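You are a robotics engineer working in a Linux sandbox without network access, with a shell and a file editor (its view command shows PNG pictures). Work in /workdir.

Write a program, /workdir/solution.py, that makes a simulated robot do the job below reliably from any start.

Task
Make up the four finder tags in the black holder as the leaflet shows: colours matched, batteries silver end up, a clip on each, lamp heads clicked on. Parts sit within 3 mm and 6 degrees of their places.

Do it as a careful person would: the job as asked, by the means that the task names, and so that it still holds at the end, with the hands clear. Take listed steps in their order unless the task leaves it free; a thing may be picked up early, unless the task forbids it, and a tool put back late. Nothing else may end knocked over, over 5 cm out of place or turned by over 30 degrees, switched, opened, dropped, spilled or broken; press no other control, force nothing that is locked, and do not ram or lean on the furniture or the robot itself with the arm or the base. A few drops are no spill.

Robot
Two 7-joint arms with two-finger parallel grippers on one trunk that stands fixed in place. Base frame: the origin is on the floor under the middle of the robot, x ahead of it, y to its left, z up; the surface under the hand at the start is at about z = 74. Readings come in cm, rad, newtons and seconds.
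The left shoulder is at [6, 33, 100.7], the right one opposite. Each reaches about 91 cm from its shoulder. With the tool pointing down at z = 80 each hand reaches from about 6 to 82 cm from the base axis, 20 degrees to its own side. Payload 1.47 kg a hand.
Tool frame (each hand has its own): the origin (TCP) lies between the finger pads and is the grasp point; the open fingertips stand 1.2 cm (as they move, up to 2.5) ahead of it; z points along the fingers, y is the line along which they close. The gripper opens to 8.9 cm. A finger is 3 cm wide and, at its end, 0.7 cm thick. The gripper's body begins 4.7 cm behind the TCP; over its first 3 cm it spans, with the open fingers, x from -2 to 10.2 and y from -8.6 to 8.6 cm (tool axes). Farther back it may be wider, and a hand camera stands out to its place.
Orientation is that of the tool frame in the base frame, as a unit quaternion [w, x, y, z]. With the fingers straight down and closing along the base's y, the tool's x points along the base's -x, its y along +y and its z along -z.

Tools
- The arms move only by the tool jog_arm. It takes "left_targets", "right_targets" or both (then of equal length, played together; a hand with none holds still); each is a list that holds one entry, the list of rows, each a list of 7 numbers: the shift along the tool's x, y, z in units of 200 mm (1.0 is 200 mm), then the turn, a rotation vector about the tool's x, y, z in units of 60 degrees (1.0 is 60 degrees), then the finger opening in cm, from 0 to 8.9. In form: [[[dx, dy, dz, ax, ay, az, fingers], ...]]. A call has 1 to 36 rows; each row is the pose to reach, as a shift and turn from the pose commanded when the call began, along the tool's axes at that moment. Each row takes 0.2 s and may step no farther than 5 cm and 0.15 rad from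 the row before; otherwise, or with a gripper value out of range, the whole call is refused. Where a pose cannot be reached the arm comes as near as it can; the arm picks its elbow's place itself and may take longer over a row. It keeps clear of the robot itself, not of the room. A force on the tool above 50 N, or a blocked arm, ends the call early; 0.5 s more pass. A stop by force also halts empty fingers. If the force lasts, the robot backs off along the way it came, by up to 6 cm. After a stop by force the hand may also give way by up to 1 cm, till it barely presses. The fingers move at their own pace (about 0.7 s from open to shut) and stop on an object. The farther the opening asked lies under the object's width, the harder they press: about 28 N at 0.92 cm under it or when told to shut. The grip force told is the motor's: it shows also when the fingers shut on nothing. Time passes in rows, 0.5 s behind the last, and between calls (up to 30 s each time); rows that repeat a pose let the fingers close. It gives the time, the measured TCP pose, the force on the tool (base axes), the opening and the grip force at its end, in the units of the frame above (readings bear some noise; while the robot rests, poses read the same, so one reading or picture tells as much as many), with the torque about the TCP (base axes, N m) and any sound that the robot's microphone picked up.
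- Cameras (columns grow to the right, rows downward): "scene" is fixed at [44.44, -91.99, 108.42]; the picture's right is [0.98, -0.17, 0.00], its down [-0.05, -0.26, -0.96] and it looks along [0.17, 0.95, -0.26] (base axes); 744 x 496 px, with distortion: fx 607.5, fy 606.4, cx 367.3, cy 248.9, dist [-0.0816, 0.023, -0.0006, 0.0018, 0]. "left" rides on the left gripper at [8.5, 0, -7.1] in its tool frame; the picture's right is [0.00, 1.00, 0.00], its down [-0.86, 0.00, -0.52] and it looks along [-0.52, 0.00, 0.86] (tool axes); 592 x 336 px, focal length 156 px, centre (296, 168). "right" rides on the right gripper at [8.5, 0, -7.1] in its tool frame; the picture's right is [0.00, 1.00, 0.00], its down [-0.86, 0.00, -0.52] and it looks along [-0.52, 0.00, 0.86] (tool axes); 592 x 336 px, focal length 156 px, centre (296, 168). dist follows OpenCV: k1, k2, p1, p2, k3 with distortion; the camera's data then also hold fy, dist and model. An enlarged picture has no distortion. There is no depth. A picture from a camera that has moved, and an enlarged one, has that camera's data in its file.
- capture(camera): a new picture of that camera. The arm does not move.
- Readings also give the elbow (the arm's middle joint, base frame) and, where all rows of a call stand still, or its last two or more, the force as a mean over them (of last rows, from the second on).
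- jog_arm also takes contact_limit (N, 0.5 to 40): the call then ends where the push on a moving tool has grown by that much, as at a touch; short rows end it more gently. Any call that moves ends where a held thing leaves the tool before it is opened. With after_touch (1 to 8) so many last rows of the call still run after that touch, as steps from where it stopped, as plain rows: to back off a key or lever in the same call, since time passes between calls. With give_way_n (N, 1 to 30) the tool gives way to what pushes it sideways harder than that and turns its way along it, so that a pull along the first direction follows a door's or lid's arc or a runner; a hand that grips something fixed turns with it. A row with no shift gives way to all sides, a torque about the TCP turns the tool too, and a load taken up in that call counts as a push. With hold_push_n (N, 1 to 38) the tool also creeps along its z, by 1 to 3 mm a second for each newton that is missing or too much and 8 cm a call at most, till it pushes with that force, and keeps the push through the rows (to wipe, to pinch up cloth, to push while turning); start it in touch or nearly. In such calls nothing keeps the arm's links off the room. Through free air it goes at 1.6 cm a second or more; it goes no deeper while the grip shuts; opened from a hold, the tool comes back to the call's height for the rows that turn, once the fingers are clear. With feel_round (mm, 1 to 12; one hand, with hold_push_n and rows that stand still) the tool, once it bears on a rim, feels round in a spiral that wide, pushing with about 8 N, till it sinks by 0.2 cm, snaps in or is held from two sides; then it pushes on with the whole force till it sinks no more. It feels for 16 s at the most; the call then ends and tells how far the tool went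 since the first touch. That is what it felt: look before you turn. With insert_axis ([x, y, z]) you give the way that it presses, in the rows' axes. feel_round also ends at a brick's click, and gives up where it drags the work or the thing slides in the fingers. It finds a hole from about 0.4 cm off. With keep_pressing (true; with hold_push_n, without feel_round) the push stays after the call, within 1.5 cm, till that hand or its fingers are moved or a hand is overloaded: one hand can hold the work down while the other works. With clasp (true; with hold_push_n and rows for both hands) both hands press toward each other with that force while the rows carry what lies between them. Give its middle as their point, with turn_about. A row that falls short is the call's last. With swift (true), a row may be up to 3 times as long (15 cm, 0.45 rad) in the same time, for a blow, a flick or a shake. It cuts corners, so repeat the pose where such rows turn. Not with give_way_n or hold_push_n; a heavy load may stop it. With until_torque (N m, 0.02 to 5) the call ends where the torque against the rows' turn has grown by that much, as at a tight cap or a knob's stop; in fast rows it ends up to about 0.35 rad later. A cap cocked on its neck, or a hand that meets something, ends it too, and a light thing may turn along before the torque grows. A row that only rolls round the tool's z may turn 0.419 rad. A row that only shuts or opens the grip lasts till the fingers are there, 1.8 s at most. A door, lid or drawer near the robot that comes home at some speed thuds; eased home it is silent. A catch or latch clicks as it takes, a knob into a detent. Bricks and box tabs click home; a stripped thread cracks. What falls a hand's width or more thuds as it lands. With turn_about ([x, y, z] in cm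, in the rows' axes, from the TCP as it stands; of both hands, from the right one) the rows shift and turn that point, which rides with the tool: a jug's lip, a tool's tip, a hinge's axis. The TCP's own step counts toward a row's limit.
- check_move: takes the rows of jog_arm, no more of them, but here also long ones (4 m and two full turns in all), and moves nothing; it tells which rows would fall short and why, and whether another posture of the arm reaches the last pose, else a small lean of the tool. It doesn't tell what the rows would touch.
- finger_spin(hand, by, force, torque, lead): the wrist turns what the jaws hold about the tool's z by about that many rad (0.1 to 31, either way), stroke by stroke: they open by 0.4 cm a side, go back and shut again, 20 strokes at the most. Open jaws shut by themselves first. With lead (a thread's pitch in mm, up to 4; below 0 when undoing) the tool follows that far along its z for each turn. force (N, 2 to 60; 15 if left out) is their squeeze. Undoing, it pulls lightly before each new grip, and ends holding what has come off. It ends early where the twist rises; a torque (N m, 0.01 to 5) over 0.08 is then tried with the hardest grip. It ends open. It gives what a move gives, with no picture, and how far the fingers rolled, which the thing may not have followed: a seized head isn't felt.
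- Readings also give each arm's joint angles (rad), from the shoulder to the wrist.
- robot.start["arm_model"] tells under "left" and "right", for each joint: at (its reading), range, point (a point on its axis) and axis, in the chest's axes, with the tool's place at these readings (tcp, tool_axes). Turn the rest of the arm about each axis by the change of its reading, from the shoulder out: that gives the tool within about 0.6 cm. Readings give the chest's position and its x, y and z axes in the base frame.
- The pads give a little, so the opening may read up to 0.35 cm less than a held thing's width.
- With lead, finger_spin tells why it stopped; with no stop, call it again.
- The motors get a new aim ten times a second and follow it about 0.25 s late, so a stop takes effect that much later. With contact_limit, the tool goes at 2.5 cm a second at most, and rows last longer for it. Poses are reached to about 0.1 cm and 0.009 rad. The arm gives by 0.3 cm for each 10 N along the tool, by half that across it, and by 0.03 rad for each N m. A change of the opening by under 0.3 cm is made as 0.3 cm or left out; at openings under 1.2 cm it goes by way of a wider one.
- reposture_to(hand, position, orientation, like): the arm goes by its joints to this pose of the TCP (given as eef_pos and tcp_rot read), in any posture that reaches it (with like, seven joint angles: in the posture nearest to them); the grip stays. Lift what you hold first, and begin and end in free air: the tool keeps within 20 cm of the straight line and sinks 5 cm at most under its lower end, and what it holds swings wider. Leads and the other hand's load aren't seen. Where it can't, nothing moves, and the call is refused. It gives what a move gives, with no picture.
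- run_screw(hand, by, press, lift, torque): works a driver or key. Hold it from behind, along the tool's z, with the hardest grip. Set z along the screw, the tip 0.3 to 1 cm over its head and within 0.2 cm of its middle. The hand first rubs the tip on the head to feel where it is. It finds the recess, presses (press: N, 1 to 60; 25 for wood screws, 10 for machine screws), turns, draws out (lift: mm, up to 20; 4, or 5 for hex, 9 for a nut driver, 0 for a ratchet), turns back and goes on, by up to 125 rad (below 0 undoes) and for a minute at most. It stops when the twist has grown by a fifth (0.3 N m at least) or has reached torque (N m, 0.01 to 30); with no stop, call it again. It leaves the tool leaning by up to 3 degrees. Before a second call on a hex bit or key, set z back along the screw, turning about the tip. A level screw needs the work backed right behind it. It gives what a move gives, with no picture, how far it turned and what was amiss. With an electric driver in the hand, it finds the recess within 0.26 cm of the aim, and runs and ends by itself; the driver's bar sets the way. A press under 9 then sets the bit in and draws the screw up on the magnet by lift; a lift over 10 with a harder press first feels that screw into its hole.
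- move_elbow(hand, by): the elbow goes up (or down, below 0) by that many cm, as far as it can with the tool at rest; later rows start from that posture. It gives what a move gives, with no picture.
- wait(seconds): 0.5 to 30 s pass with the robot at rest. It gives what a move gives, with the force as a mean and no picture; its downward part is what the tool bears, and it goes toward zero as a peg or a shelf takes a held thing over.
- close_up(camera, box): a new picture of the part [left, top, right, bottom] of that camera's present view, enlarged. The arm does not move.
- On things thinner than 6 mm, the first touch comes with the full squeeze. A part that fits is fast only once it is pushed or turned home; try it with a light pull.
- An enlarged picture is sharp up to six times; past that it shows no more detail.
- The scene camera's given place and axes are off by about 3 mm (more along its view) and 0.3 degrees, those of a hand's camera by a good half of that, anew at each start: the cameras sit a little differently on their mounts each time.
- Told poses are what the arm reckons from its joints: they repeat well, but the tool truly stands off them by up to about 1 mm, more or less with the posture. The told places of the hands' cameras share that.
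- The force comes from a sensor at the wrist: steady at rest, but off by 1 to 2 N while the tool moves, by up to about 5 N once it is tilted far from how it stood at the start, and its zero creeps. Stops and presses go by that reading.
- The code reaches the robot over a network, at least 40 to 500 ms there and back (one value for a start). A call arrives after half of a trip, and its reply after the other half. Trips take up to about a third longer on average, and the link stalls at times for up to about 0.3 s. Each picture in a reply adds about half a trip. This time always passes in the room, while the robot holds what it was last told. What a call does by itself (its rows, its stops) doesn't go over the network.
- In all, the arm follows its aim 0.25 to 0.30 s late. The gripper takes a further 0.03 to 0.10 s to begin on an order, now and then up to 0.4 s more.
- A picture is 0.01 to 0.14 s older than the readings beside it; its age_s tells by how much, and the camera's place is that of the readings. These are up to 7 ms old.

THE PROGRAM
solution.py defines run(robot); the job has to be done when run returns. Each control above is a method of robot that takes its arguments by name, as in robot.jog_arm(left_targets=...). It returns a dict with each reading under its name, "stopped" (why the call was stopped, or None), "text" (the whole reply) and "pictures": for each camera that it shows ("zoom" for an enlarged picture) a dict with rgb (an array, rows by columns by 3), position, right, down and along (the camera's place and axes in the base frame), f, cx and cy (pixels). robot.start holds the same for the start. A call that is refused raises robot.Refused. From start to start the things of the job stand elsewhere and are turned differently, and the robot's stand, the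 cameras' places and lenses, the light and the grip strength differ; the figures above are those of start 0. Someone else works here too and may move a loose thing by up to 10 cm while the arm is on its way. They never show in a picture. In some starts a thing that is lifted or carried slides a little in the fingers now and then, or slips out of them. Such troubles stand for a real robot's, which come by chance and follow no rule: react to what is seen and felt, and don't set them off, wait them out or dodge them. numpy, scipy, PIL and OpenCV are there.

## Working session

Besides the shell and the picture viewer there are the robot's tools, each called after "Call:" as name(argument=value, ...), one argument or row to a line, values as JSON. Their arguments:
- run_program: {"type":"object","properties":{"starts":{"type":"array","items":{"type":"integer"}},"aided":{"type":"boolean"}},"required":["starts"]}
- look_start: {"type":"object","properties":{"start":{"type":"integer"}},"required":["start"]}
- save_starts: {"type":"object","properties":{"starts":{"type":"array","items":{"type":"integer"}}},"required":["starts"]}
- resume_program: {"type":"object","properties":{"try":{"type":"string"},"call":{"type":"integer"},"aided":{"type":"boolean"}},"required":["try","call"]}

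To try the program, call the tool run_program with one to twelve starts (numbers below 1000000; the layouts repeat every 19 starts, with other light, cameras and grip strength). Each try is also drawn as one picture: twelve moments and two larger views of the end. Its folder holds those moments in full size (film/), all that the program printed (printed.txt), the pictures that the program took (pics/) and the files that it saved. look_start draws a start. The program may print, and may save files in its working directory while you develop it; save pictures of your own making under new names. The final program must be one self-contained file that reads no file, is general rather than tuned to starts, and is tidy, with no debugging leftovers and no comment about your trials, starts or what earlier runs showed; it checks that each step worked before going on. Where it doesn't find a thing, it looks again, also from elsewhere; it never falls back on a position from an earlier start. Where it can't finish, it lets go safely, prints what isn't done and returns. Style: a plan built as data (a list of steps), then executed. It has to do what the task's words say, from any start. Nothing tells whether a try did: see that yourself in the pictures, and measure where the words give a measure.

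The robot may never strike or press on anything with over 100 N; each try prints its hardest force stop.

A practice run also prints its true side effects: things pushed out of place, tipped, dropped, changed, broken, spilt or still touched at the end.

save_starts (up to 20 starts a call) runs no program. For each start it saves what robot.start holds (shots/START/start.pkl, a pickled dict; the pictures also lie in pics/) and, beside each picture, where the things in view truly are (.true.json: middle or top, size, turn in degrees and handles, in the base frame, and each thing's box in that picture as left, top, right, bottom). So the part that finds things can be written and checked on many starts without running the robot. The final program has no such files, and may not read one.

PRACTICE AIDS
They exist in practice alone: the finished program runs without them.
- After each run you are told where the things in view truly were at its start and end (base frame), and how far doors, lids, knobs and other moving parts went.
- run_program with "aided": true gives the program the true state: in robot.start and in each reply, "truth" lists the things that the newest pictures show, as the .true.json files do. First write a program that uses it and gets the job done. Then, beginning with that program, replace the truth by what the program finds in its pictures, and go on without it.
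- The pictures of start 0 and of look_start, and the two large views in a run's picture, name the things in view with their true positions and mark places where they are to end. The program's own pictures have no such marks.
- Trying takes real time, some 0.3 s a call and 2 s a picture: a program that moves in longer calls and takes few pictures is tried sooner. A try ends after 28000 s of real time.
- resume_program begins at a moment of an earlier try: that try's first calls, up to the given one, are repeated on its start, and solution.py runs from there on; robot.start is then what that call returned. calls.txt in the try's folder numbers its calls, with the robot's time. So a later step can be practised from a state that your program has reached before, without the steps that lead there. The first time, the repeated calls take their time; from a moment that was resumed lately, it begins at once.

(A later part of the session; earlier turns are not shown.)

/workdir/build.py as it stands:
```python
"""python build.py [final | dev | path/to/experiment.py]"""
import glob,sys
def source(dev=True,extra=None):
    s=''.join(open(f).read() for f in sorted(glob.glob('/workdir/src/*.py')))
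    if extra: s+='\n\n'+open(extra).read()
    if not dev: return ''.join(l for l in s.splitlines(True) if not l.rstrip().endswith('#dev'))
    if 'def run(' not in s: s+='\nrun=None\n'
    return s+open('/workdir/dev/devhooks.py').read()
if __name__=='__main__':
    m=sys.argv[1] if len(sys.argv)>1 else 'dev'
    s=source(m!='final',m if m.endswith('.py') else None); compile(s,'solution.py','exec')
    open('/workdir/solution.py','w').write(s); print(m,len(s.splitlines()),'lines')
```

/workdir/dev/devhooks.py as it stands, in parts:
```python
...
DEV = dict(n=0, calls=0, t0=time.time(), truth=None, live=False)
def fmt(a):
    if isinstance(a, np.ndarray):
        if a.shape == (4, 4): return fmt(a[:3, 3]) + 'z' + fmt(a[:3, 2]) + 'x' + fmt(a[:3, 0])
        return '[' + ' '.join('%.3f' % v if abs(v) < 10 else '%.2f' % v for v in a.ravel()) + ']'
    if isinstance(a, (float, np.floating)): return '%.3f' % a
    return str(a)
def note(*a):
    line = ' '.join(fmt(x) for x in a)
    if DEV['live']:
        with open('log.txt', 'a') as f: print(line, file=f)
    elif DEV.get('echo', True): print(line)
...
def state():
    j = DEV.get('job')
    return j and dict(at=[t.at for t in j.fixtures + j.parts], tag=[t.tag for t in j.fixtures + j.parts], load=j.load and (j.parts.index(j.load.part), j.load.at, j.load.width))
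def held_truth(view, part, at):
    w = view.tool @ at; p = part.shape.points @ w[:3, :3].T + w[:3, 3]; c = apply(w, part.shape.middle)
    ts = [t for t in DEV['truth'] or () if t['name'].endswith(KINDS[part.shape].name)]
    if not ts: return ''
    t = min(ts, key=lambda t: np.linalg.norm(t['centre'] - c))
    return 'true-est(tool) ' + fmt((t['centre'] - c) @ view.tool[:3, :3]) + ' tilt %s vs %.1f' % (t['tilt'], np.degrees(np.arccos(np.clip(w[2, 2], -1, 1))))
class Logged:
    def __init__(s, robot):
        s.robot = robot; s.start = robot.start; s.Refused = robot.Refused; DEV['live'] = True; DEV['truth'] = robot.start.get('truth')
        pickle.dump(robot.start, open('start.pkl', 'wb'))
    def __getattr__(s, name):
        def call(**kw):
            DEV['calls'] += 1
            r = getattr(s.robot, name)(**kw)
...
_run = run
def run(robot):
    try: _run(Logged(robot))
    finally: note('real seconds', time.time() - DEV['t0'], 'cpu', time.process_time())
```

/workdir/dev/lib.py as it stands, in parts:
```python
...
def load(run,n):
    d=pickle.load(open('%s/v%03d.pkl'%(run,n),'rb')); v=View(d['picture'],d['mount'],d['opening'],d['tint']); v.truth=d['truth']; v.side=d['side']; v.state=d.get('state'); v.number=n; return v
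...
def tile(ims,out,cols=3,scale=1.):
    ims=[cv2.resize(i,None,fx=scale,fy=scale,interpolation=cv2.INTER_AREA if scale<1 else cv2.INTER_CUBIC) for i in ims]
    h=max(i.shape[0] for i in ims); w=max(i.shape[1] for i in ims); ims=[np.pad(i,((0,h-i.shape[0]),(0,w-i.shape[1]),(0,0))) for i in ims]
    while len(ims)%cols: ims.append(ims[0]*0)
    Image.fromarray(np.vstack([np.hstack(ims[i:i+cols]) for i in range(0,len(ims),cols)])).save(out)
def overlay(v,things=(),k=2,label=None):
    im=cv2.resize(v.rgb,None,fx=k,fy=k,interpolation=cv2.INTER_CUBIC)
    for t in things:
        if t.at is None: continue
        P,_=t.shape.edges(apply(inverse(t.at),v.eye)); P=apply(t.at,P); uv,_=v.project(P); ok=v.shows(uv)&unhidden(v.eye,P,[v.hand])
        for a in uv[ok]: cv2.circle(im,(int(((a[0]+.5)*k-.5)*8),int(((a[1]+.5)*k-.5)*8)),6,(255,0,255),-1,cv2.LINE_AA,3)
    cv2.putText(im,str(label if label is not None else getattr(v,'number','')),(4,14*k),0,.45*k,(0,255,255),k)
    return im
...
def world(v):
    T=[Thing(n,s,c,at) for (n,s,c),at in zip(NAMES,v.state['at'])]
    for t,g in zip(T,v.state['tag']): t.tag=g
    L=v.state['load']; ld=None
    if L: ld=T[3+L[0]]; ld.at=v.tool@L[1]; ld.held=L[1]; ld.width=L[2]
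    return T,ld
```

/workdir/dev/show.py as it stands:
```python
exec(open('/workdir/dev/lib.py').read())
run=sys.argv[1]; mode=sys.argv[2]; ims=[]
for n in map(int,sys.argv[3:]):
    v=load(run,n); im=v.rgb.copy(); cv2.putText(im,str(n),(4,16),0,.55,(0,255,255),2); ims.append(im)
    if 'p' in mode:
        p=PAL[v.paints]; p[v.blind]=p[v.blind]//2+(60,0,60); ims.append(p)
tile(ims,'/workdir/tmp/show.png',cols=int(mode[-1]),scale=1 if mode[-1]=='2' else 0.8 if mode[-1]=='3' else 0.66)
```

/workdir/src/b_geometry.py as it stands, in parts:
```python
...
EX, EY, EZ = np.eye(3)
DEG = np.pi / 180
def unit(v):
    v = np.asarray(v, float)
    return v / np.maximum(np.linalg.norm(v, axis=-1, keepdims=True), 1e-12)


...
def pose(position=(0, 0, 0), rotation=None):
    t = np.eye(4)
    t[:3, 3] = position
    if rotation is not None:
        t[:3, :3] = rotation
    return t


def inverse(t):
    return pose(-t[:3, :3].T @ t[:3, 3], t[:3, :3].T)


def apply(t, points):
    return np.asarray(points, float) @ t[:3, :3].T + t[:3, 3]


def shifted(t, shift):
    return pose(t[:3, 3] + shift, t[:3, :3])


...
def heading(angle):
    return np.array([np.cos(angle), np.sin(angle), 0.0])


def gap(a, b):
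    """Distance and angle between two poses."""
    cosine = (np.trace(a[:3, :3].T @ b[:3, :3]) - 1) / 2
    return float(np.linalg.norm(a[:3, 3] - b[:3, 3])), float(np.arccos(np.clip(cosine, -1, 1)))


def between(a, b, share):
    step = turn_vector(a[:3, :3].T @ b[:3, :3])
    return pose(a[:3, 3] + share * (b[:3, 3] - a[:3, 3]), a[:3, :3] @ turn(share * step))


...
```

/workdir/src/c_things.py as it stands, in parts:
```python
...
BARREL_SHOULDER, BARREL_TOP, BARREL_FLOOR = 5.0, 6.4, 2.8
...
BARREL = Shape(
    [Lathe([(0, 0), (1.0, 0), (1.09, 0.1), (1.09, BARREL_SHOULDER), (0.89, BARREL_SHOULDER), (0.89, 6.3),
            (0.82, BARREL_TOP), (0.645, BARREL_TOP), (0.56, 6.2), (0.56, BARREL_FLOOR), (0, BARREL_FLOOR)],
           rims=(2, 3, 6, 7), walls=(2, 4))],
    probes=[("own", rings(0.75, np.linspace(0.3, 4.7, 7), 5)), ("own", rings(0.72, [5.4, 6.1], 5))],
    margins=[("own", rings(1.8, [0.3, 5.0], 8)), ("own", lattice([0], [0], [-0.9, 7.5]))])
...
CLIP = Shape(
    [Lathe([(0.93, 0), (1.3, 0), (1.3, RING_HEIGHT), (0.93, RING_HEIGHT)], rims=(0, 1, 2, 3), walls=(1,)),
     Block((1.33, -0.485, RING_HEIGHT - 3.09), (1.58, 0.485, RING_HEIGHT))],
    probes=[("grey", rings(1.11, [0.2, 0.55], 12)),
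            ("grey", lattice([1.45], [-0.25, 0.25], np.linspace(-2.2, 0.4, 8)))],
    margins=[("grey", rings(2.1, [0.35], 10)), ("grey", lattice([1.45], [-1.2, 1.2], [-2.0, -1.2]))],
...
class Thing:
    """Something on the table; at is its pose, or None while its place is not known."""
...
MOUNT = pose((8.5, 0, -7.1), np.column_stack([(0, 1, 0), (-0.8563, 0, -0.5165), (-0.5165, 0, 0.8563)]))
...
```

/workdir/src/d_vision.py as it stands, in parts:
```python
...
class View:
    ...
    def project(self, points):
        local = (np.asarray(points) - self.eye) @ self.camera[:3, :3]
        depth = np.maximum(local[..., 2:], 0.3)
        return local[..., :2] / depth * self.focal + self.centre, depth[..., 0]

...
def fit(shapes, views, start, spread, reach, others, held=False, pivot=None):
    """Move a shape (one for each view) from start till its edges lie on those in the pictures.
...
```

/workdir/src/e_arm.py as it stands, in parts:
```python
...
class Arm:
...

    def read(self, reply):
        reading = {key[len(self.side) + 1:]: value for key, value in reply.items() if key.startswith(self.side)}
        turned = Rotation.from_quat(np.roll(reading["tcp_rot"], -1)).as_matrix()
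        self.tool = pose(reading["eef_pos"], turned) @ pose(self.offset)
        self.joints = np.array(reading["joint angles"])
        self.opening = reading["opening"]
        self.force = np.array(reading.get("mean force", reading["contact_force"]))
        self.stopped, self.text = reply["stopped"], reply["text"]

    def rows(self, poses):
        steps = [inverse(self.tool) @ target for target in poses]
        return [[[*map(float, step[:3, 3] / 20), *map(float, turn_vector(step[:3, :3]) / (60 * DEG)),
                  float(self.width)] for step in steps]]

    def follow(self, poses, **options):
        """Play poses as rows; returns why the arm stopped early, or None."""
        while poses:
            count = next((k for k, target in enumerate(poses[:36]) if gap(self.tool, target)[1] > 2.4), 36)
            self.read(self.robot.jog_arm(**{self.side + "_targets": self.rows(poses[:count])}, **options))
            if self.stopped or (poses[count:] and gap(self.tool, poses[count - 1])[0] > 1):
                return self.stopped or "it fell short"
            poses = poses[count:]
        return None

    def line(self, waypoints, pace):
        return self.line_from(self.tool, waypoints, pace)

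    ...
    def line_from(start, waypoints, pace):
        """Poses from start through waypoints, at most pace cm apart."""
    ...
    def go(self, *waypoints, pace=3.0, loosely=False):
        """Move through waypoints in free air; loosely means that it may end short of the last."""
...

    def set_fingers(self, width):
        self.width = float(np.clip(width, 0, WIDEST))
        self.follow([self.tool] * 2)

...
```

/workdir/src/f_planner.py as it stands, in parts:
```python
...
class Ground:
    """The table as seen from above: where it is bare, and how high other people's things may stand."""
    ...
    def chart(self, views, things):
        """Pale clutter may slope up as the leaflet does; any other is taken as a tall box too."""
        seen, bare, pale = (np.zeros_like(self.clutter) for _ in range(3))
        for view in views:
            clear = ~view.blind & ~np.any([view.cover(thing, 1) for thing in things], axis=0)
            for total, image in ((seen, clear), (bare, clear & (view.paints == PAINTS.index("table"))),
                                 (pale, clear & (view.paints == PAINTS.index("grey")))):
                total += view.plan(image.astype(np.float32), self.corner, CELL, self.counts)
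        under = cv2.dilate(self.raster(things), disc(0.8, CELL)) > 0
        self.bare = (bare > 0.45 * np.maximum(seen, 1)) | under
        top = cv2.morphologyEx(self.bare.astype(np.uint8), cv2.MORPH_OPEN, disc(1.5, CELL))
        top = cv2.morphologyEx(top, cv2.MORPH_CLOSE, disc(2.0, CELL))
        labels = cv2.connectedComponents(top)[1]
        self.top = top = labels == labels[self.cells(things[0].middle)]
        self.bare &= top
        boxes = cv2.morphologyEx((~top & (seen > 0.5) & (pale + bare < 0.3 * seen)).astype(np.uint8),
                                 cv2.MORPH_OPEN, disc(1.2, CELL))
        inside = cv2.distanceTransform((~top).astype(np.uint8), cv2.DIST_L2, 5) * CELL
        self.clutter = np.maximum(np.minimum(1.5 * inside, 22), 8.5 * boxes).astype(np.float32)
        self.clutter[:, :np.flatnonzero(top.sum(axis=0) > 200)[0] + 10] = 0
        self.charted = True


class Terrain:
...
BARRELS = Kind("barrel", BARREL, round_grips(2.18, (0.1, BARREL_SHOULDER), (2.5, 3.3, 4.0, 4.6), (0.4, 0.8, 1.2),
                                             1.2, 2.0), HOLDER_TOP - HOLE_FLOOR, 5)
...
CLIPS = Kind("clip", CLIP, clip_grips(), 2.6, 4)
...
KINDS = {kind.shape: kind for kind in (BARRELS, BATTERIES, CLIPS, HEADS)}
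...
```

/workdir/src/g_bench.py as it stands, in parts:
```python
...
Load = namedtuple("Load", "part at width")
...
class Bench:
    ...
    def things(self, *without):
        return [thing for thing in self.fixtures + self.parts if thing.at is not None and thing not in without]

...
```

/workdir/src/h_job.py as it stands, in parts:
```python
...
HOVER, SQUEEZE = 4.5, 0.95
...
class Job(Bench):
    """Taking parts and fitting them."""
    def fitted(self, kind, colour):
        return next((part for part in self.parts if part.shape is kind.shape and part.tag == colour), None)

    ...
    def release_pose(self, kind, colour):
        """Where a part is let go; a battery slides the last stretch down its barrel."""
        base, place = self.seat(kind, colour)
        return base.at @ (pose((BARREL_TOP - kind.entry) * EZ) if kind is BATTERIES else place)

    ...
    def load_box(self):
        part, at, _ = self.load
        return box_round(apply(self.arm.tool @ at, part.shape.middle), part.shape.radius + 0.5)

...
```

```bash
cd /workdir && cat > dev/t7.py <<'E'
exec(open('/workdir/dev/lib.py').read())
import collections
def terr(v,thing,at):
    c=apply(at,thing.shape.middle); ts=[t for t in v.truth if t['name'].endswith(KINDS[thing.shape].name)]
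    t=min(ts,key=lambda t:np.linalg.norm(t['centre']-c)); e=t['centre']-c; ray=unit(c-v.eye)
    return np.array([e@ray,e@np.cross(v.tool[:3,1],ray),e@v.tool[:3,1]])
for run in sys.argv[1:]:
    S=collections.defaultdict(list); n=None
    for l in open('runs/%s/log.txt'%run):
        if l.startswith('   view'): n=int(l.split()[1])
        if l.startswith(('load','base','verify','track')):
            v=load('runs/'+run,n); T,ld=world(v); K=[t for t in T if t.at is not None]
            if l.startswith('load'):
                f=fit([ld.shape],[v],ld.held,(.5,.1,.5,.03,.05,.04),.15,[t for t in K if t is not ld],held=True); key=ld.name.split()[-1]; at=v.tool@f.at; th=ld
            elif l.startswith('base') and 'barrel' in l:
                th=next(t for t in T if t.name==' '.join(l.split()[1:3])); f=fit([BARREL],[v],th.at,(.5,.5,.5,.01,.01,.1),.15,[t for t in K if t is not th]); key='base'; at=f.at
            elif l.startswith('track') and 'battery' not in l and 'clip' not in l:
                th=next(t for t in T if l.startswith('track '+t.name)); f=fit([th.shape],[v],th.at,(.5,.5,.5,.03,.03,.1),.15,[t for t in K if t is not th]); key='track '+th.name.split()[-1]; at=f.at
            else: continue
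            if f.support>.55: S[v.side,key].append(terr(v,th,at))
    print(run)
    for k in sorted(S):
        a=np.array(S[k]); 
        if len(a)>3: print('  %-5s %-13s n%2d'%(*k,len(a)),'ray/up/y median',np.round(np.median(a,0),2),'sd',np.round(a.std(0),2))
E
export OMP_NUM_THREADS=1; (python dev/t7.py 011_start3 011_start4 > tmp/o1.txt & python dev/t7.py 011_start8 011_start12 > tmp/o2.txt; wait); cat tmp/o1.txt tmp/o2.txt
```

```text
011_start3
  left  barrel        n12 ray/up/y median [-0.09  0.03  0.02] sd [0.04 0.03 0.02]
  left  base          n 9 ray/up/y median [ 0.05  0.09 -0.01] sd [0.05 0.07 0.04]
  left  battery       n12 ray/up/y median [-0.18  0.02  0.  ] sd [0.23 0.04 0.04]
  left  clip          n33 ray/up/y median [-0.13  0.02  0.05] sd [0.04 0.06 0.05]
  left  head          n 6 ray/up/y median [ 0.01 -0.02  0.03] sd [0.07 0.04 0.04]
  left  track barrel  n 8 ray/up/y median [-0.08  0.04  0.01] sd [0.06 0.03 0.02]
  left  track head    n 4 ray/up/y median [-0.04 -0.02  0.05] sd [0.03 0.02 0.03]
  right base          n 4 ray/up/y median [0.3  0.04 0.03] sd [0.08 0.03 0.11]
  right clip          n 9 ray/up/y median [0.05 0.04 0.03] sd [0.06 0.06 0.04]
  right head          n16 ray/up/y median [0.03 0.06 0.02] sd [0.07 0.06 0.05]
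  right track head    n10 ray/up/y median [-0.05  0.08  0.01] sd [0.02 0.02 0.02]
011_start4
  left  barrel        n12 ray/up/y median [-0.04 -0.05 -0.01] sd [0.02 0.02 0.03]
  left  battery       n13 ray/up/y median [-0.12 -0.04 -0.06] sd [0.12 0.03 0.03]
  left  track barrel  n 8 ray/up/y median [-0.03 -0.05 -0.05] sd [0.02 0.02 0.03]
011_start8
  left  barrel        n12 ray/up/y median [-0.1  -0.04  0.03] sd [0.04 0.03 0.03]
  left  base          n 9 ray/up/y median [ 0.08 -0.    0.03] sd [0.09 0.03 0.03]
  left  battery       n11 ray/up/y median [-0.14 -0.06  0.04] sd [0.24 0.06 0.06]
  left  clip          n12 ray/up/y median [-0.08 -0.07 -0.01] sd [0.03 0.03 0.05]
  left  head          n 5 ray/up/y median [-0.03 -0.05 -0.04] sd [0.08 0.04 0.02]
  left  track barrel  n 8 ray/up/y median [-0.05 -0.1   0.02] sd [0.02 0.02 0.03]
  left  track head    n 4 ray/up/y median [-0.06 -0.05  0.03] sd [0.03 0.04 0.06]
  right head          n11 ray/up/y median [ 0.04 -0.02  0.03] sd [0.02 0.04 0.07]
  right track head    n 8 ray/up/y median [-0.03 -0.02 -0.06] sd [0.03 0.03 0.09]
011_start12
  left  barrel        n12 ray/up/y median [-0.08 -0.05  0.02] sd [0.02 0.04 0.03]
  left  base          n15 ray/up/y median [ 0.06 -0.04 -0.01] sd [0.04 0.03 0.03]
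  left  battery       n12 ray/up/y median [-0.1  -0.02  0.01] sd [0.09 0.03 0.05]
  left  clip          n16 ray/up/y median [-0.07 -0.08 -0.03] sd [0.03 0.03 0.03]
  left  head          n23 ray/up/y median [-0.08 -0.02 -0.01] sd [0.04 0.04 0.04]
  left  track barrel  n 8 ray/up/y median [-0.04 -0.05  0.03] sd [0.02 0.02 0.03]
  left  track head    n16 ray/up/y median [-0.09 -0.05  0.03] sd [0.05 0.04 0.04]
  right clip          n 9 ray/up/y median [-0.05 -0.04 -0.04] sd [0.02 0.04 0.04]
```

```bash
cd /workdir && python - <<'E'
def sub(f,a,b,n=1):
    s=open(f).read(); assert s.count(a)>=1,(f,a); open(f,'w').write(s.replace(a,b,n))
A='src/e_arm.py'
sub(A,'''        self.tool = pose(reading["eef_pos"], turned) @ pose(self.offset)
''','''        self.tool = pose(reading["eef_pos"], turned) @ pose(self.offset)
        self.aim = self.tool
        if sent is not None and not reply["stopped"] and gap(sent, self.tool)[0] < 0.2:
            self.aim = between(sent, self.tool, 0.3)
''')
sub(A,"    def read(self, reply):\n",'''    def read(self, reply, sent=None):
        """Take in the readings.  Rows count from the commanded pose, which the tool misses by a hair."""
''')
sub(A,"steps = [inverse(self.tool) @ target for target in poses]","steps = [inverse(self.aim) @ target for target in poses]")
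sub(A,'''self.rows(poses[:count])}, **options))''','''self.rows(poses[:count])}, **options),
                      poses[count - 1])''')
sub(A,"return self.line_from(self.tool, waypoints, pace)","return self.line_from(self.aim, waypoints, pace)")
sub(A,"self.follow([self.tool] * 2)","self.follow([self.aim] * 2)")
sub(A,'''    def set_fingers(''','''    def nudge(self, shift, pace=0.4, **options):
        return self.follow(self.line([shifted(self.aim, shift)], pace), **options)

    def set_fingers(''')
sub(A,"        self.stopped, self.text =","        self.torque = np.array(reading[\"ft_torque\"])\n        self.stopped, self.text =")
sub('dev/devhooks.py',"        pickle.dump(robot.start, open('start.pkl', 'wb'))","        pickle.dump(robot.start, open('start.pkl', 'wb'))\n    @classmethod\n    def resumed(cls, robot, run):\n        s = cls(robot); s.now = robot.start; s.start = pickle.load(open('/workdir/runs/%s/start.pkl' % run, 'rb')); pickle.dump(s.start, open('start.pkl', 'wb')); return s")
sub('dev/devhooks.py',"    try: _run(Logged(robot))","    try: _run(Logged.resumed(robot, globals()['RESUME']) if 'RESUME' in globals() else Logged(robot))")
sub('dev/devhooks.py',"def held_truth(",'''def restore(robot, n):
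    """A job in the state it had at view n of the resumed try."""
    job = Job(robot); DEV['job'] = job; run = '/workdir/runs/' + RESUME
    for k in range(n + 1):
        d = pickle.load(open('%s/v%03d.pkl' % (run, k), 'rb')); arm = job.arms[d['side'] == 'right']
        arm.mount, arm.tint = d['mount'], d['tint']; arm.calibrated = not np.allclose(arm.mount, MOUNT)
    st = d['state']; job.arm = arm
    for t, at, tag in zip(job.fixtures + job.parts, st['at'], st['tag']): t.at, t.tag = at, tag
    for t, ex in zip(job.fixtures + job.parts, st.get('extra', ())): t.__dict__.update(ex)
    for a in job.arms: a.read(robot.now); a.width = a.opening
    if st['load']: job.load = Load(job.parts[st['load'][0]], *st['load'][1:]); arm.width = job.load.width - SQUEEZE
    job.ground = Ground(job.holder)
    if os.path.exists(run + '/ground.npz'): job.ground.__dict__.update(np.load(run + '/ground.npz')); job.ground.charted = True; keep_ground(job.ground)
    return job
def keep_ground(g):
    if DEV['live']: np.savez_compressed('ground.npz', top=g.top, bare=g.bare, clutter=g.clutter, corner=g.corner)
def held_truth(''')
sub('dev/devhooks.py',"tag=[t.tag for t in j.fixtures + j.parts],","tag=[t.tag for t in j.fixtures + j.parts], extra=[{k: v for k, v in t.__dict__.items() if k not in ('shape', 'at', 'tag')} for t in j.fixtures + j.parts],")
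sub('src/f_planner.py',"        self.charted = True\n","        self.charted = True\n        keep_ground(self)  #dev\n")
E
cat > dev/exp_peck.py <<'E'
RESUME='011_start3'
def run(robot):
    job=restore(robot,85); arm=job.arm; part=job.load.part; base=job.fitted(BARRELS,'red'); rng=np.random.default_rng(0)
    tool=job.release_pose(CLIPS,'red')@inverse(job.load.at); start=shifted(tool,1.4*EZ+.3*EZ)
    arm.go(start,pace=.4)
    def rel():
        view=arm.view(job.load_box()); K=job.things(base)
        f=fit([CLIP],[view],job.load.at,(.05,.05,.05,.02,.04,.03),.08,K,held=True); job.load=job.load._replace(at=f.at)
        ld=Thing('l',CLIP,at=view.tool@f.at)
        g=fit([BARREL],[view],base.at,(.15,.15,.03,.005,.005,.1),.1,K+[ld],pivot=apply(base.at,BARREL_TOP*EZ)); base.at=g.at
        return ld.at[:3,3]-apply(g.at,BARREL_TOP*EZ),g.support,ld.at[:2,2]/DEG
    for k in range(26):
        e,s,tilt=rel(); want=heading(rng.uniform(0,7))*rng.uniform(0,.16)
        arm.nudge((want-e)*(1,1,0)+(.25-e[2])*EZ); e,s,tilt=rel(); t0=arm.tool.copy(); F0,T0=arm.force,arm.torque
        st=arm.nudge(-.8*EZ,.1,contact_limit=2.5); d=arm.tool[:3,3]-t0[:3,3]; o=''
        if st:
            arm.nudge(-.08*EZ); arm.follow([arm.aim]*3); o='F '+fmt(arm.force-F0)+' T '+fmt(arm.torque-T0)+' dz %.2f'%(arm.tool[2,3]-t0[2,3])
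        print('%.2f'%np.hypot(*e[:2]),np.round(e,2),'%.1f'%s,np.round(tilt,1),'d',np.round(d,2),o)
        arm.nudge((t0[2,3]-arm.tool[2,3])*EZ)
E
python build.py dev/exp_peck.py; grep -B3 -A1 "view 85 " runs/011_start3/log.txt | cut -c1-60
```

```text
dev/exp_peck.py 1875 lines
base red barrel 0.550 [0.424 0.733 109.18] [0.021 0.066 -0.0
  setting 0.597 0
   #197 jog l 4  t 273.900 [55.79, -4.44, 84.72] w 2.600 g 2
   view 85 f 805
load clip 0.848 [0.824 0.886 190.15] [-0.002 -0.007 0.005] [
```

Call:
resume_program(
  try="011_start3",
  call=198,
  aided=false,
)

```text
start 3: the program crashed; ended at 276 s after 1 calls; force stops 0; side effects: finder clip2 is still touched; picture: runs/013_start3/film.png
truly, at the start (base frame, cm): tag barrel middle [35.2, 11.3, 77.2], turned 30.0 degrees; battery middle [46.1, 8.3, 76.7], turned -90.0 degrees; parcel clip middle [63.1, -36.9, 74.4], turned -89.0 degrees; tag barrel middle [48.0, -15.4, 77.2], turned 164.0 degrees; battery middle [46.1, 3.1, 76.7], turned -90.0 degrees; parcel clip middle [49.0, -35.7, 74.6], turned -49.0 degrees; tag barrel middle [44.8, -10.6, 77.2], turned 37.0 degrees; battery middle [46.1, -2.1, 76.7], turned -90.0 degrees; parcel clip middle [33.5, -13.1, 74.4], turned -2.0 degrees; tag barrel middle [35.2, -4.8, 77.2], turned -169.0 degrees; battery middle [46.1, -7.3, 76.7], turned -90.0 degrees; parcel clip middle [62.0, -29.5, 74.4], turned 63.0 degrees; lamp head middle [34.5, -30.9, 75.3], turned 0.0 degrees; lamp head middle [35.3, -39.3, 75.3], turned 127.0 degrees; lamp head middle [37.9, -20.7, 75.3], turned 114.0 degrees; lamp head middle [43.4, -40.2, 75.3], turned 81.0 degrees
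truly, at the end (base frame, cm): tag barrel middle [57.1, -4.7, 77.8], turned 31.0 degrees; battery middle [57.0, -23.2, 79.6], turned -146.0 degrees; parcel clip middle [63.1, -36.9, 74.4], turned -89.0 degrees; tag barrel middle [57.1, -10.8, 77.8], turned 162.0 degrees; battery middle [57.0, -17.0, 79.6], turned -107.0 degrees; parcel clip middle [49.0, -35.7, 74.6], turned -49.0 degrees; tag barrel middle [57.1, -17.0, 77.8], turned 69.0 degrees; battery middle [57.1, -4.7, 79.6], turned -80.0 degrees; parcel clip middle [57.0, -4.5, 80.6], turned -90.0 degrees; tag barrel middle [57.1, -23.3, 77.8], turned 146.0 degrees; battery middle [57.2, -10.8, 79.6], turned -104.0 degrees; parcel clip middle [62.0, -29.5, 74.4], turned 63.0 degrees; lamp head middle [34.5, -30.9, 75.3], turned 0.0 degrees; lamp head middle [35.3, -39.3, 75.3], turned 127.0 degrees; lamp head middle [37.9, -20.7, 75.3], turned 114.0 degrees; lamp head middle [43.4, -40.2, 75.3], turned 81.0 degrees
Traceback (most recent call last):
  File "solution.py", line 1874, in run
    try: _run(Logged.resumed(robot, globals()['RESUME']) if 'RESUME' in globals() else Logged(robot))
         ~~~~^^^^^^^^^^^^^^^^^^^^^^^^^^^^^^^^^^^^^^^^^^^^^^^^^^^^^^^^^^^^^^^^^^^^^^^^^^^^^^^^^^^^^^^^
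  File "solution.py", line 1792, in run
    arm.go(start,pace=.4)
    ~~~~~~^^^^^^^^^^^^^^^
  File "solution.py", line 889, in go
    stopped = self.follow(self.line(waypoints, pace) + [waypoints[-1]])
  File "solution.py", line 865, in follow
    poses[count - 1])
    ~~~~~^^^^^^^^^^^
IndexError: list index out of range
```

```bash
cd /workdir && python - <<'E'
s=open('src/e_arm.py').read()
a=s.index("            self.read(self.robot.jog_arm("); b=s.index("        return None\n\n    def line(")
s=s[:a]+'''            sent, poses = poses[:count], poses[count:]
            self.read(self.robot.jog_arm(**{self.side + "_targets": self.rows(sent)}, **options), sent[-1])
            if self.stopped or (poses and gap(self.tool, sent[-1])[0] > 1):
                return self.stopped or "it fell short"
'''+s[b:]
open('src/e_arm.py','w').write(s)
E
python build.py dev/exp_peck.py
```

```text
dev/exp_peck.py 1874 lines
```

Call:
resume_program(
  try="011_start3",
  call=198,
  aided=false,
)

```text
start 3: the program ran to its end; ended at 440 s after 169 calls; force stops 0; side effects: finder clip2 is still touched; picture: runs/014_start3/film.png
truly, at the start (base frame, cm): tag barrel middle [35.2, 11.3, 77.2], turned 30.0 degrees; battery middle [46.1, 8.3, 76.7], turned -90.0 degrees; parcel clip middle [63.1, -36.9, 74.4], turned -89.0 degrees; tag barrel middle [48.0, -15.4, 77.2], turned 164.0 degrees; battery middle [46.1, 3.1, 76.7], turned -90.0 degrees; parcel clip middle [49.0, -35.7, 74.6], turned -49.0 degrees; tag barrel middle [44.8, -10.6, 77.2], turned 37.0 degrees; battery middle [46.1, -2.1, 76.7], turned -90.0 degrees; parcel clip middle [33.5, -13.1, 74.4], turned -2.0 degrees; tag barrel middle [35.2, -4.8, 77.2], turned -169.0 degrees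; battery middle [46.1, -7.3, 76.7], turned -90.0 degrees; parcel clip middle [62.0, -29.5, 74.4], turned 63.0 degrees; lamp head middle [34.5, -30.9, 75.3], turned 0.0 degrees; lamp head middle [35.3, -39.3, 75.3], turned 127.0 degrees; lamp head middle [37.9, -20.7, 75.3], turned 114.0 degrees; lamp head middle [43.4, -40.2, 75.3], turned 81.0 degrees
truly, at the end (base frame, cm): tag barrel middle [57.2, -4.7, 77.8], turned 31.0 degrees; battery middle [57.0, -23.2, 79.6], turned -146.0 degrees; parcel clip middle [63.1, -36.9, 74.4], turned -89.0 degrees; tag barrel middle [57.1, -10.8, 77.8], turned 162.0 degrees; battery middle [57.0, -17.0, 79.6], turned -107.0 degrees; parcel clip middle [49.0, -35.7, 74.6], turned -49.0 degrees; tag barrel middle [57.1, -17.0, 77.8], turned 69.0 degrees; battery middle [57.2, -4.6, 79.6], turned -80.0 degrees; parcel clip middle [57.1, -4.5, 80.4], turned -90.0 degrees; tag barrel middle [57.1, -23.3, 77.8], turned 146.0 degrees; battery middle [57.2, -10.8, 79.6], turned -104.0 degrees; parcel clip middle [62.0, -29.5, 74.4], turned 63.0 degrees; lamp head middle [34.5, -30.9, 75.3], turned 0.0 degrees; lamp head middle [35.3, -39.3, 75.3], turned 127.0 degrees; lamp head middle [37.9, -20.7, 75.3], turned 114.0 degrees; lamp head middle [43.4, -40.2, 75.3], turned 81.0 degrees
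[-0.650 0.490 2.310] T [-0.060 -0.130 -0.030] dz -0.41
0.06 [ 0.04 -0.05  0.22] 0.6 [-0.8 -0.4] d [ 0.   -0.02 -0.8 ] 
0.22 [-0.02 -0.21  0.32] 0.6 [-0.7 -0.6] d [-0.05  0.01 -0.85] 
0.13 [-0.12 -0.04  0.19] 0.5 [-0.7 -0.5] d [ 0.03 -0.09 -0.31] F [0.300 -0.160 3.160] T [-0.010 0.050 0.000] dz -0.32
0.06 [ 0.05 -0.04  0.33] 0.6 [-0.8 -0.4] d [ 0.   -0.04 -0.45] F [-0.380 -0.420 2.530] T [0.000 -0.050 0.030] dz -0.45
0.07 [ 0.   -0.07  0.33] 0.6 [-0.7 -0.5] d [-0.02  0.03 -0.79] 
0.05 [0.04 0.04 0.21] 0.5 [-0.9 -0.6] d [ 0.02 -0.07 -0.3 ] F [-0.070 0.340 2.160] T [-0.090 -0.040 -0.030] dz -0.31
0.05 [0.04 0.03 0.29] 0.6 [-0.9 -0.4] d [ 0.01 -0.1  -0.42] F [-0.010 -0.130 3.010] T [0.010 -0.030 0.020] dz -0.43
0.10 [0.08 0.07 0.3 ] 0.6 [-0.7 -0.3] d [-0.05 -0.03 -0.4 ] F [-0.400 0.240 2.470] T [-0.050 -0.080 -0.020] dz -0.41
0.08 [0.06 0.06 0.21] 0.5 [-0.7 -0.5] d [-0.04 -0.09 -0.33] F [-0.040 0.230 2.800] T [-0.070 -0.010 -0.040] dz -0.34
0.07 [-0.02 -0.07  0.27] 0.5 [-0.5 -0.4] d [ 0.01  0.02 -0.84] 
0.03 [-0.01 -0.03  0.25] 0.5 [-0.6 -0.3] d [ 0.   -0.04 -0.76] 
0.12 [0.08 0.09 0.26] 0.5 [-0.7 -0.4] d [ 0.01 -0.07 -0.4 ] F [-0.180 0.260 2.380] T [-0.010 0.020 0.020] dz -0.42
0.07 [ 0.03 -0.06  0.2 ] 0.6 [-0.8 -0.4] d [-0.01 -0.02 -0.71] 
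0.04 [-0.03 -0.03  0.25] 0.5 [-0.5 -0.2] d [ 0.02 -0.06 -0.36] F [-0.010 -0.120 2.360] T [-0.010 -0.070 0.030] dz -0.37
0.12 [0.1  0.05 0.29] 0.5 [-0.6 -0.2] d [ 0.   -0.07 -0.39] F [-0.370 -0.120 2.210] T [-0.050 -0.110 -0.020] dz -0.39
0.05 [0.05 0.01 0.3 ] 0.6 [-0.9 -0.6] d [ 0.03 -0.02 -0.4 ] F [-0.090 0.320 2.460] T [-0.040 -0.130 0.000] dz -0.41
0.19 [-0.18 -0.05  0.23] 0.5 [-0.4 -0.2] d [ 0.03 -0.02 -0.34] F [0.050 -0.740 3.010] T [-0.020 0.010 0.000] dz -0.35
0.09 [ 0.09 -0.02  0.38] 0.5 [-0.6 -0.1] d [-0.01 -0.05 -0.48] F [0.010 0.130 2.900] T [-0.060 0.000 -0.020] dz -0.49
0.04 [ 0.03 -0.03  0.26] 0.6 [-0.8 -0.1] d [ 0.03 -0.07 -0.39] F [0.200 -0.150 2.730] T [-0.040 -0.010 0.000] dz -0.37
0.12 [-0.03 -0.12  0.3 ] 0.6 [-0.4 -0.2] d [ 0.02  0.03 -0.85] 
0.14 [-0.14 -0.03  0.28] 0.5 [-0.3 -0.2] d [ 0.03  0.03 -0.38] F [-0.050 0.140 2.360] T [-0.010 -0.040 0.020] dz -0.39
0.13 [-0.05  0.12  0.29] 0.4 [-0.4 -0.1] d [ 0.06 -0.1  -0.41] F [0.490 -0.120 2.970] T [-0.020 -0.020 0.010] dz -0.41
0.14 [0.12 0.08 0.2 ] 0.5 [-0.2 -0. ] d [-0.03 -0.08 -0.31] F [-0.450 0.670 2.530] T [-0.110 -0.010 -0.070] dz -0.32
0.09 [0.09 0.02 0.3 ] 0.5 [-0.3 -0. ] d [ 0.02 -0.05 -0.43] F [0.130 0.110 2.510] T [-0.010 0.030 0.020] dz -0.44
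```

```bash
cd /workdir && cat > dev/ovc.py <<'E'
exec(open('/workdir/dev/lib.py').read())
ims=[]
for a in sys.argv[1:]:
    if a.startswith('0'): run='runs/'+a; continue
    v=load(run,int(a)); T,ld=world(v); c=v.project(ld.at[:3,3])[0].astype(int); h=110
    raw=cv2.resize((255*(v.rgb/255.)**.7).astype(np.uint8),None,fx=2,fy=2,interpolation=cv2.INTER_CUBIC)
    for im in (raw,overlay(v,[t for t in T if t.shape is BARREL],k=2))[:1 if len(sys.argv)>5 else 2]:
        ims.append(im[max(2*(c[1]-h),0):2*(c[1]+h),2*(c[0]-h):2*(c[0]+h)])
tile(ims,'/workdir/tmp/show.png',cols=3,scale=1)
E
python dev/ovc.py 014_start3 2 3 5 011_start3 176 011_start12 90 011_start8 128
```

```text
(no output)
```

View /workdir/tmp/show.png

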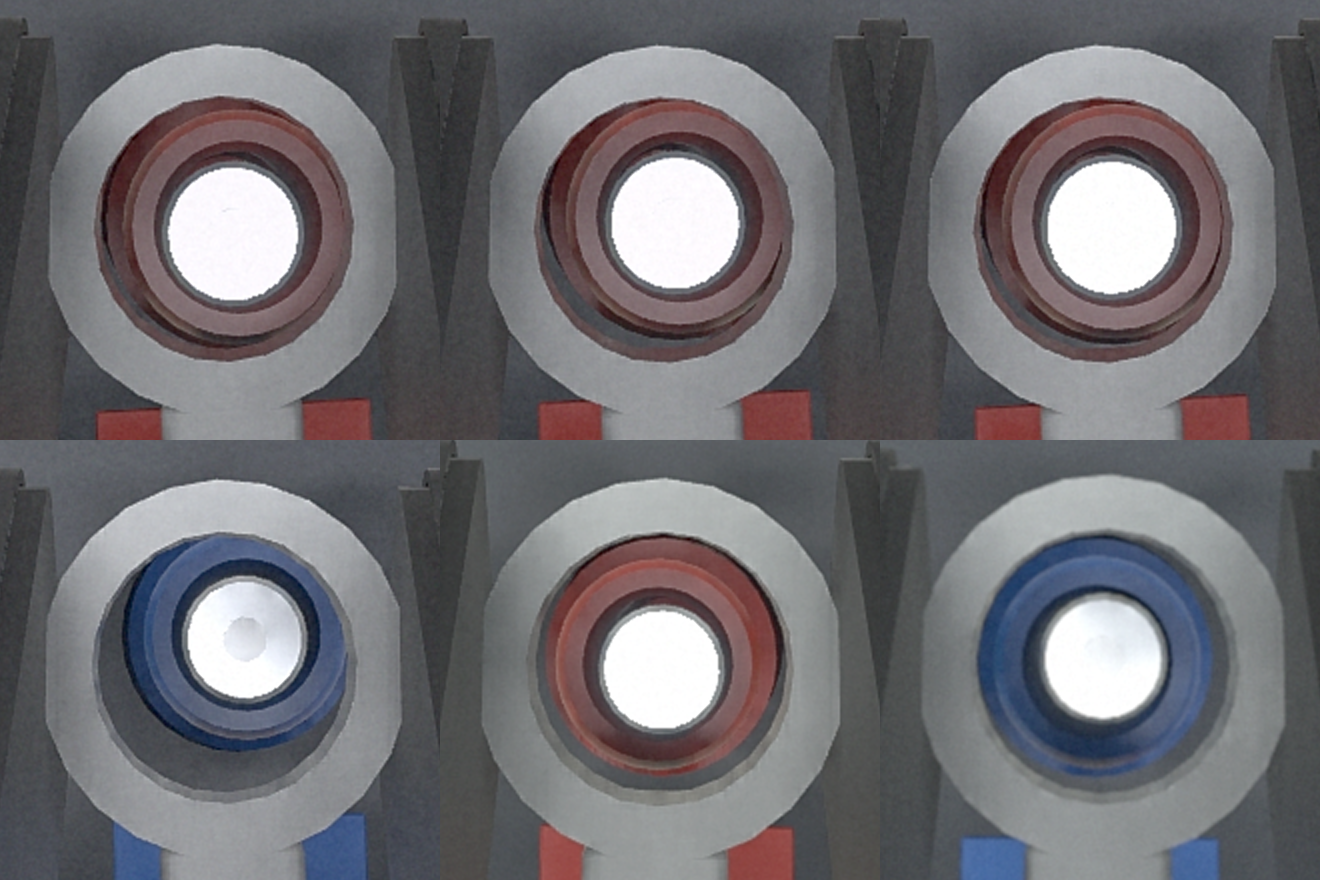

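```bash
cd /workdir && cat > dev/t8.py <<'E'
import pickle,glob,sys
for run in sys.argv[1:]:
    last={}; o=[]
    for f in sorted(glob.glob('runs/%s/v*.pkl'%run)):
        d=pickle.load(open(f,'rb'))
        for t in d['truth'] or ():
            if t['name']=='tag barrel' and 77.6<t['centre'][2]<78:
                k=round(t['centre'][1]/6.2+.13); s=(t['tilt'],)
                if last.get(k,(0,))!=s: o.append('v%s y%.1f:%s'%(f[-7:-4],t['centre'][1],t['tilt']))
                last[k]=s
    print(run,' '.join(o))
E
python dev/t8.py 011_start3 011_start12 011_start8 011_start4; grep "^verify.*barrel" runs/011_start3/log.txt;  grep "^base red" runs/011_start3/log.txt | head -3
```

```text
011_start3 
011_start12 
011_start8 
011_start4 
verify red barrel 0.847 [0.862 0.853 128.38] [0.118 -0.049 0.048] [-0.481 -0.638 -0.013]
verify yellow barrel 0.849 [0.865 0.853 127.52] [0.117 -0.089 0.067] [-0.645 -0.372 -0.019]
verify green barrel 0.854 [0.832 0.897 120.33] [0.056 -0.067 0.120] [-0.539 -0.309 -0.043]
verify blue barrel 0.818 [0.765 0.897 111.70] [0.013 -0.061 0.125] [-0.571 -0.327 -0.022]
base red barrel 0.893 [0.909 0.897 131.18] [0.075 0.051 0.048] [-0.434 0.122 57.29]
base red barrel 0.550 [0.424 0.733 109.18] [0.021 0.066 -0.002] [-0.443 -0.369 57.29]
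base red barrel 0.587 [0.407 0.871 115.57] [0.034 -0.038 -0.002] [-0.553 -0.305 57.29]
```

```bash
cd /workdir && cat > dev/t9.py <<'E'
exec(open('/workdir/dev/lib.py').read())
run='runs/011_start3'
for n,name in ((20,'red barrel'),(50,'red barrel'),(84,'red barrel'),(94,'red barrel'),(165,'blue barrel'),(175,'blue barrel'),(205,'blue barrel')):
    v=load(run,n); T,ld=world(v); b=next(t for t in T if t.name==name); K=[t for t in T if t.at is not None and t is not b]
    f=fit([BARREL],[v],b.at,(.2,.2,.06,.1,.1,.1),.3,K,pivot=apply(b.at,1.5*EZ))
    note(n,f.support,f.at[:3,3],f.at[:2,2]/DEG,[ (t['centre'],t['tilt'],t['size']) for t in v.truth if t['name']=='tag barrel' and abs(t['centre'][1]-b.at[1,3])<1 and abs(t['centre'][0]-b.at[0,3])<1])
E
python dev/t9.py; python dev/show.py runs/011_start3 n2 84 175
```

```text
20 0.860 [57.18 -4.676 74.55] [-0.793 0.584] [([57.1, -4.6, 77.8], 0, [2.2, 2.2, 6.4])]
50 0.909 [57.17 -4.580 74.57] [-0.541 0.108] [([57.1, -4.6, 77.8], 0, [2.2, 2.2, 6.4])]
84 0.420 [57.34 -4.451 74.58] [-2.319 -0.808] [([57.1, -4.7, 77.8], 0, [2.2, 2.2, 6.4])]
94 0.849 [56.93 -4.621 74.58] [0.320 0.235] [([57.1, -4.6, 77.8], 0, [2.2, 2.2, 6.4])]
165 0.872 [56.93 -23.30 74.58] [0.326 0.148] [([57.1, -23.3, 77.8], 0, [2.2, 2.2, 6.4])]
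175 0.814 [57.05 -23.30 74.61] [0.308 0.189] [([57.2, -23.3, 77.8], 0, [2.2, 2.2, 6.4])]
205 0.841 [57.00 -23.29 74.63] [0.272 0.152] [([57.1, -23.3, 77.8], 0, [2.2, 2.2, 6.4])]
```

View /workdir/tmp/show.png

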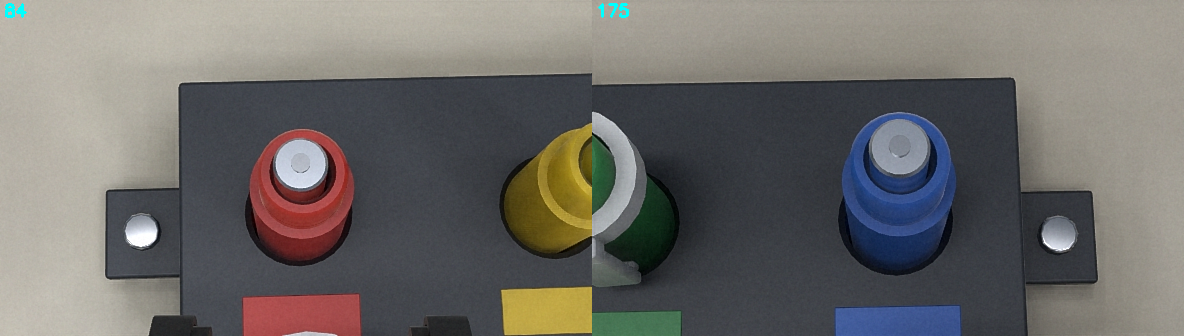

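```bash
cd /workdir && cat > dev/t10.py <<'E'
exec(open('/workdir/dev/lib.py').read())
ims=[]
for run,n,name in (('011_start3',176,'blue barrel'),('014_start3',2,'red barrel'),('011_start3',84,'red barrel')):
    v=load('runs/'+run,n); T,ld=world(v); b=next(t for t in T if t.name==name); K=[t for t in T if t.at is not None and t is not b]
    top=apply(b.at,BARREL_TOP*EZ); note('eye-top',v.eye-top,'tool',v.tool,v.tool[:3,1],'load',ld.held)
    R=[]
    for dx,dy in itertools.product((-.1,0,.1),repeat=2):
        st=pose(b.at[:3,3]+(dx,dy,0)); st=shifted(st,top-apply(st,BARREL_TOP*EZ)+(dx,dy,0))
        R.append(fit([BARREL],[v],st,(.2,.2,.06,.05,.05,.1),.06,K,pivot=top))
    f=max(R,key=lambda f:f.support); note(n,np.array([r.support for r in R]),apply(f.at,BARREL_TOP*EZ)-top,f.at[:2,2]/DEG); b.at=f.at
    c=v.project(top)[0].astype(int); h=90; im=overlay(v,[b,ld],k=3); ims.append(im[max(3*(c[1]-h),0):3*(c[1]+h),3*(c[0]-h):3*(c[0]+h)])
tile(ims,'tmp/show.png',3,.9)
E
python dev/t10.py
```

```text
eye-top [0.257 0.173 14.63] tool [55.65 -23.01 84.67]z[0.665 -0.021 -0.747]x[0.747 -0.009 0.665] [-0.020 -1.000 0.010] load [-0.109 -0.008 2.065]z[0.666 0.022 -0.746]x[-0.746 0.026 -0.665]
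176 [0.459 0.448 0.407 0.789 0.571 0.419 0.594 0.553 0.436] [0.076 -0.160 0.019] [0.614 -2.507]
eye-top [0.658 0.127 12.72] tool [55.89 -4.469 82.81]z[0.655 -0.042 -0.754]x[0.754 -0.021 0.657] [-0.044 -0.999 0.018] load [-0.223 -0.011 2.041]z[0.648 0.028 -0.761]x[-0.761 0.030 -0.648]
2 [0.487 0.523 0.508 0.906 0.548 0.454 0.451 0.489 0.462] [-0.009 -0.189 -0.015] [-0.584 -2.060]
eye-top [-4.262 0.333 17.77] tool [51.05 -4.460 87.86]z[0.655 -0.040 -0.755]x[0.755 -0.007 0.656] [-0.032 -0.999 0.026] load [-0.220 -0.010 2.035]z[0.651 0.026 -0.759]x[-0.759 0.043 -0.650]
84 [0.881 0.364 0.411 0.402 0.427 0.445 0.470 0.395 0.356] [-0.163 -0.115 0.008] [0.334 0.125]
```

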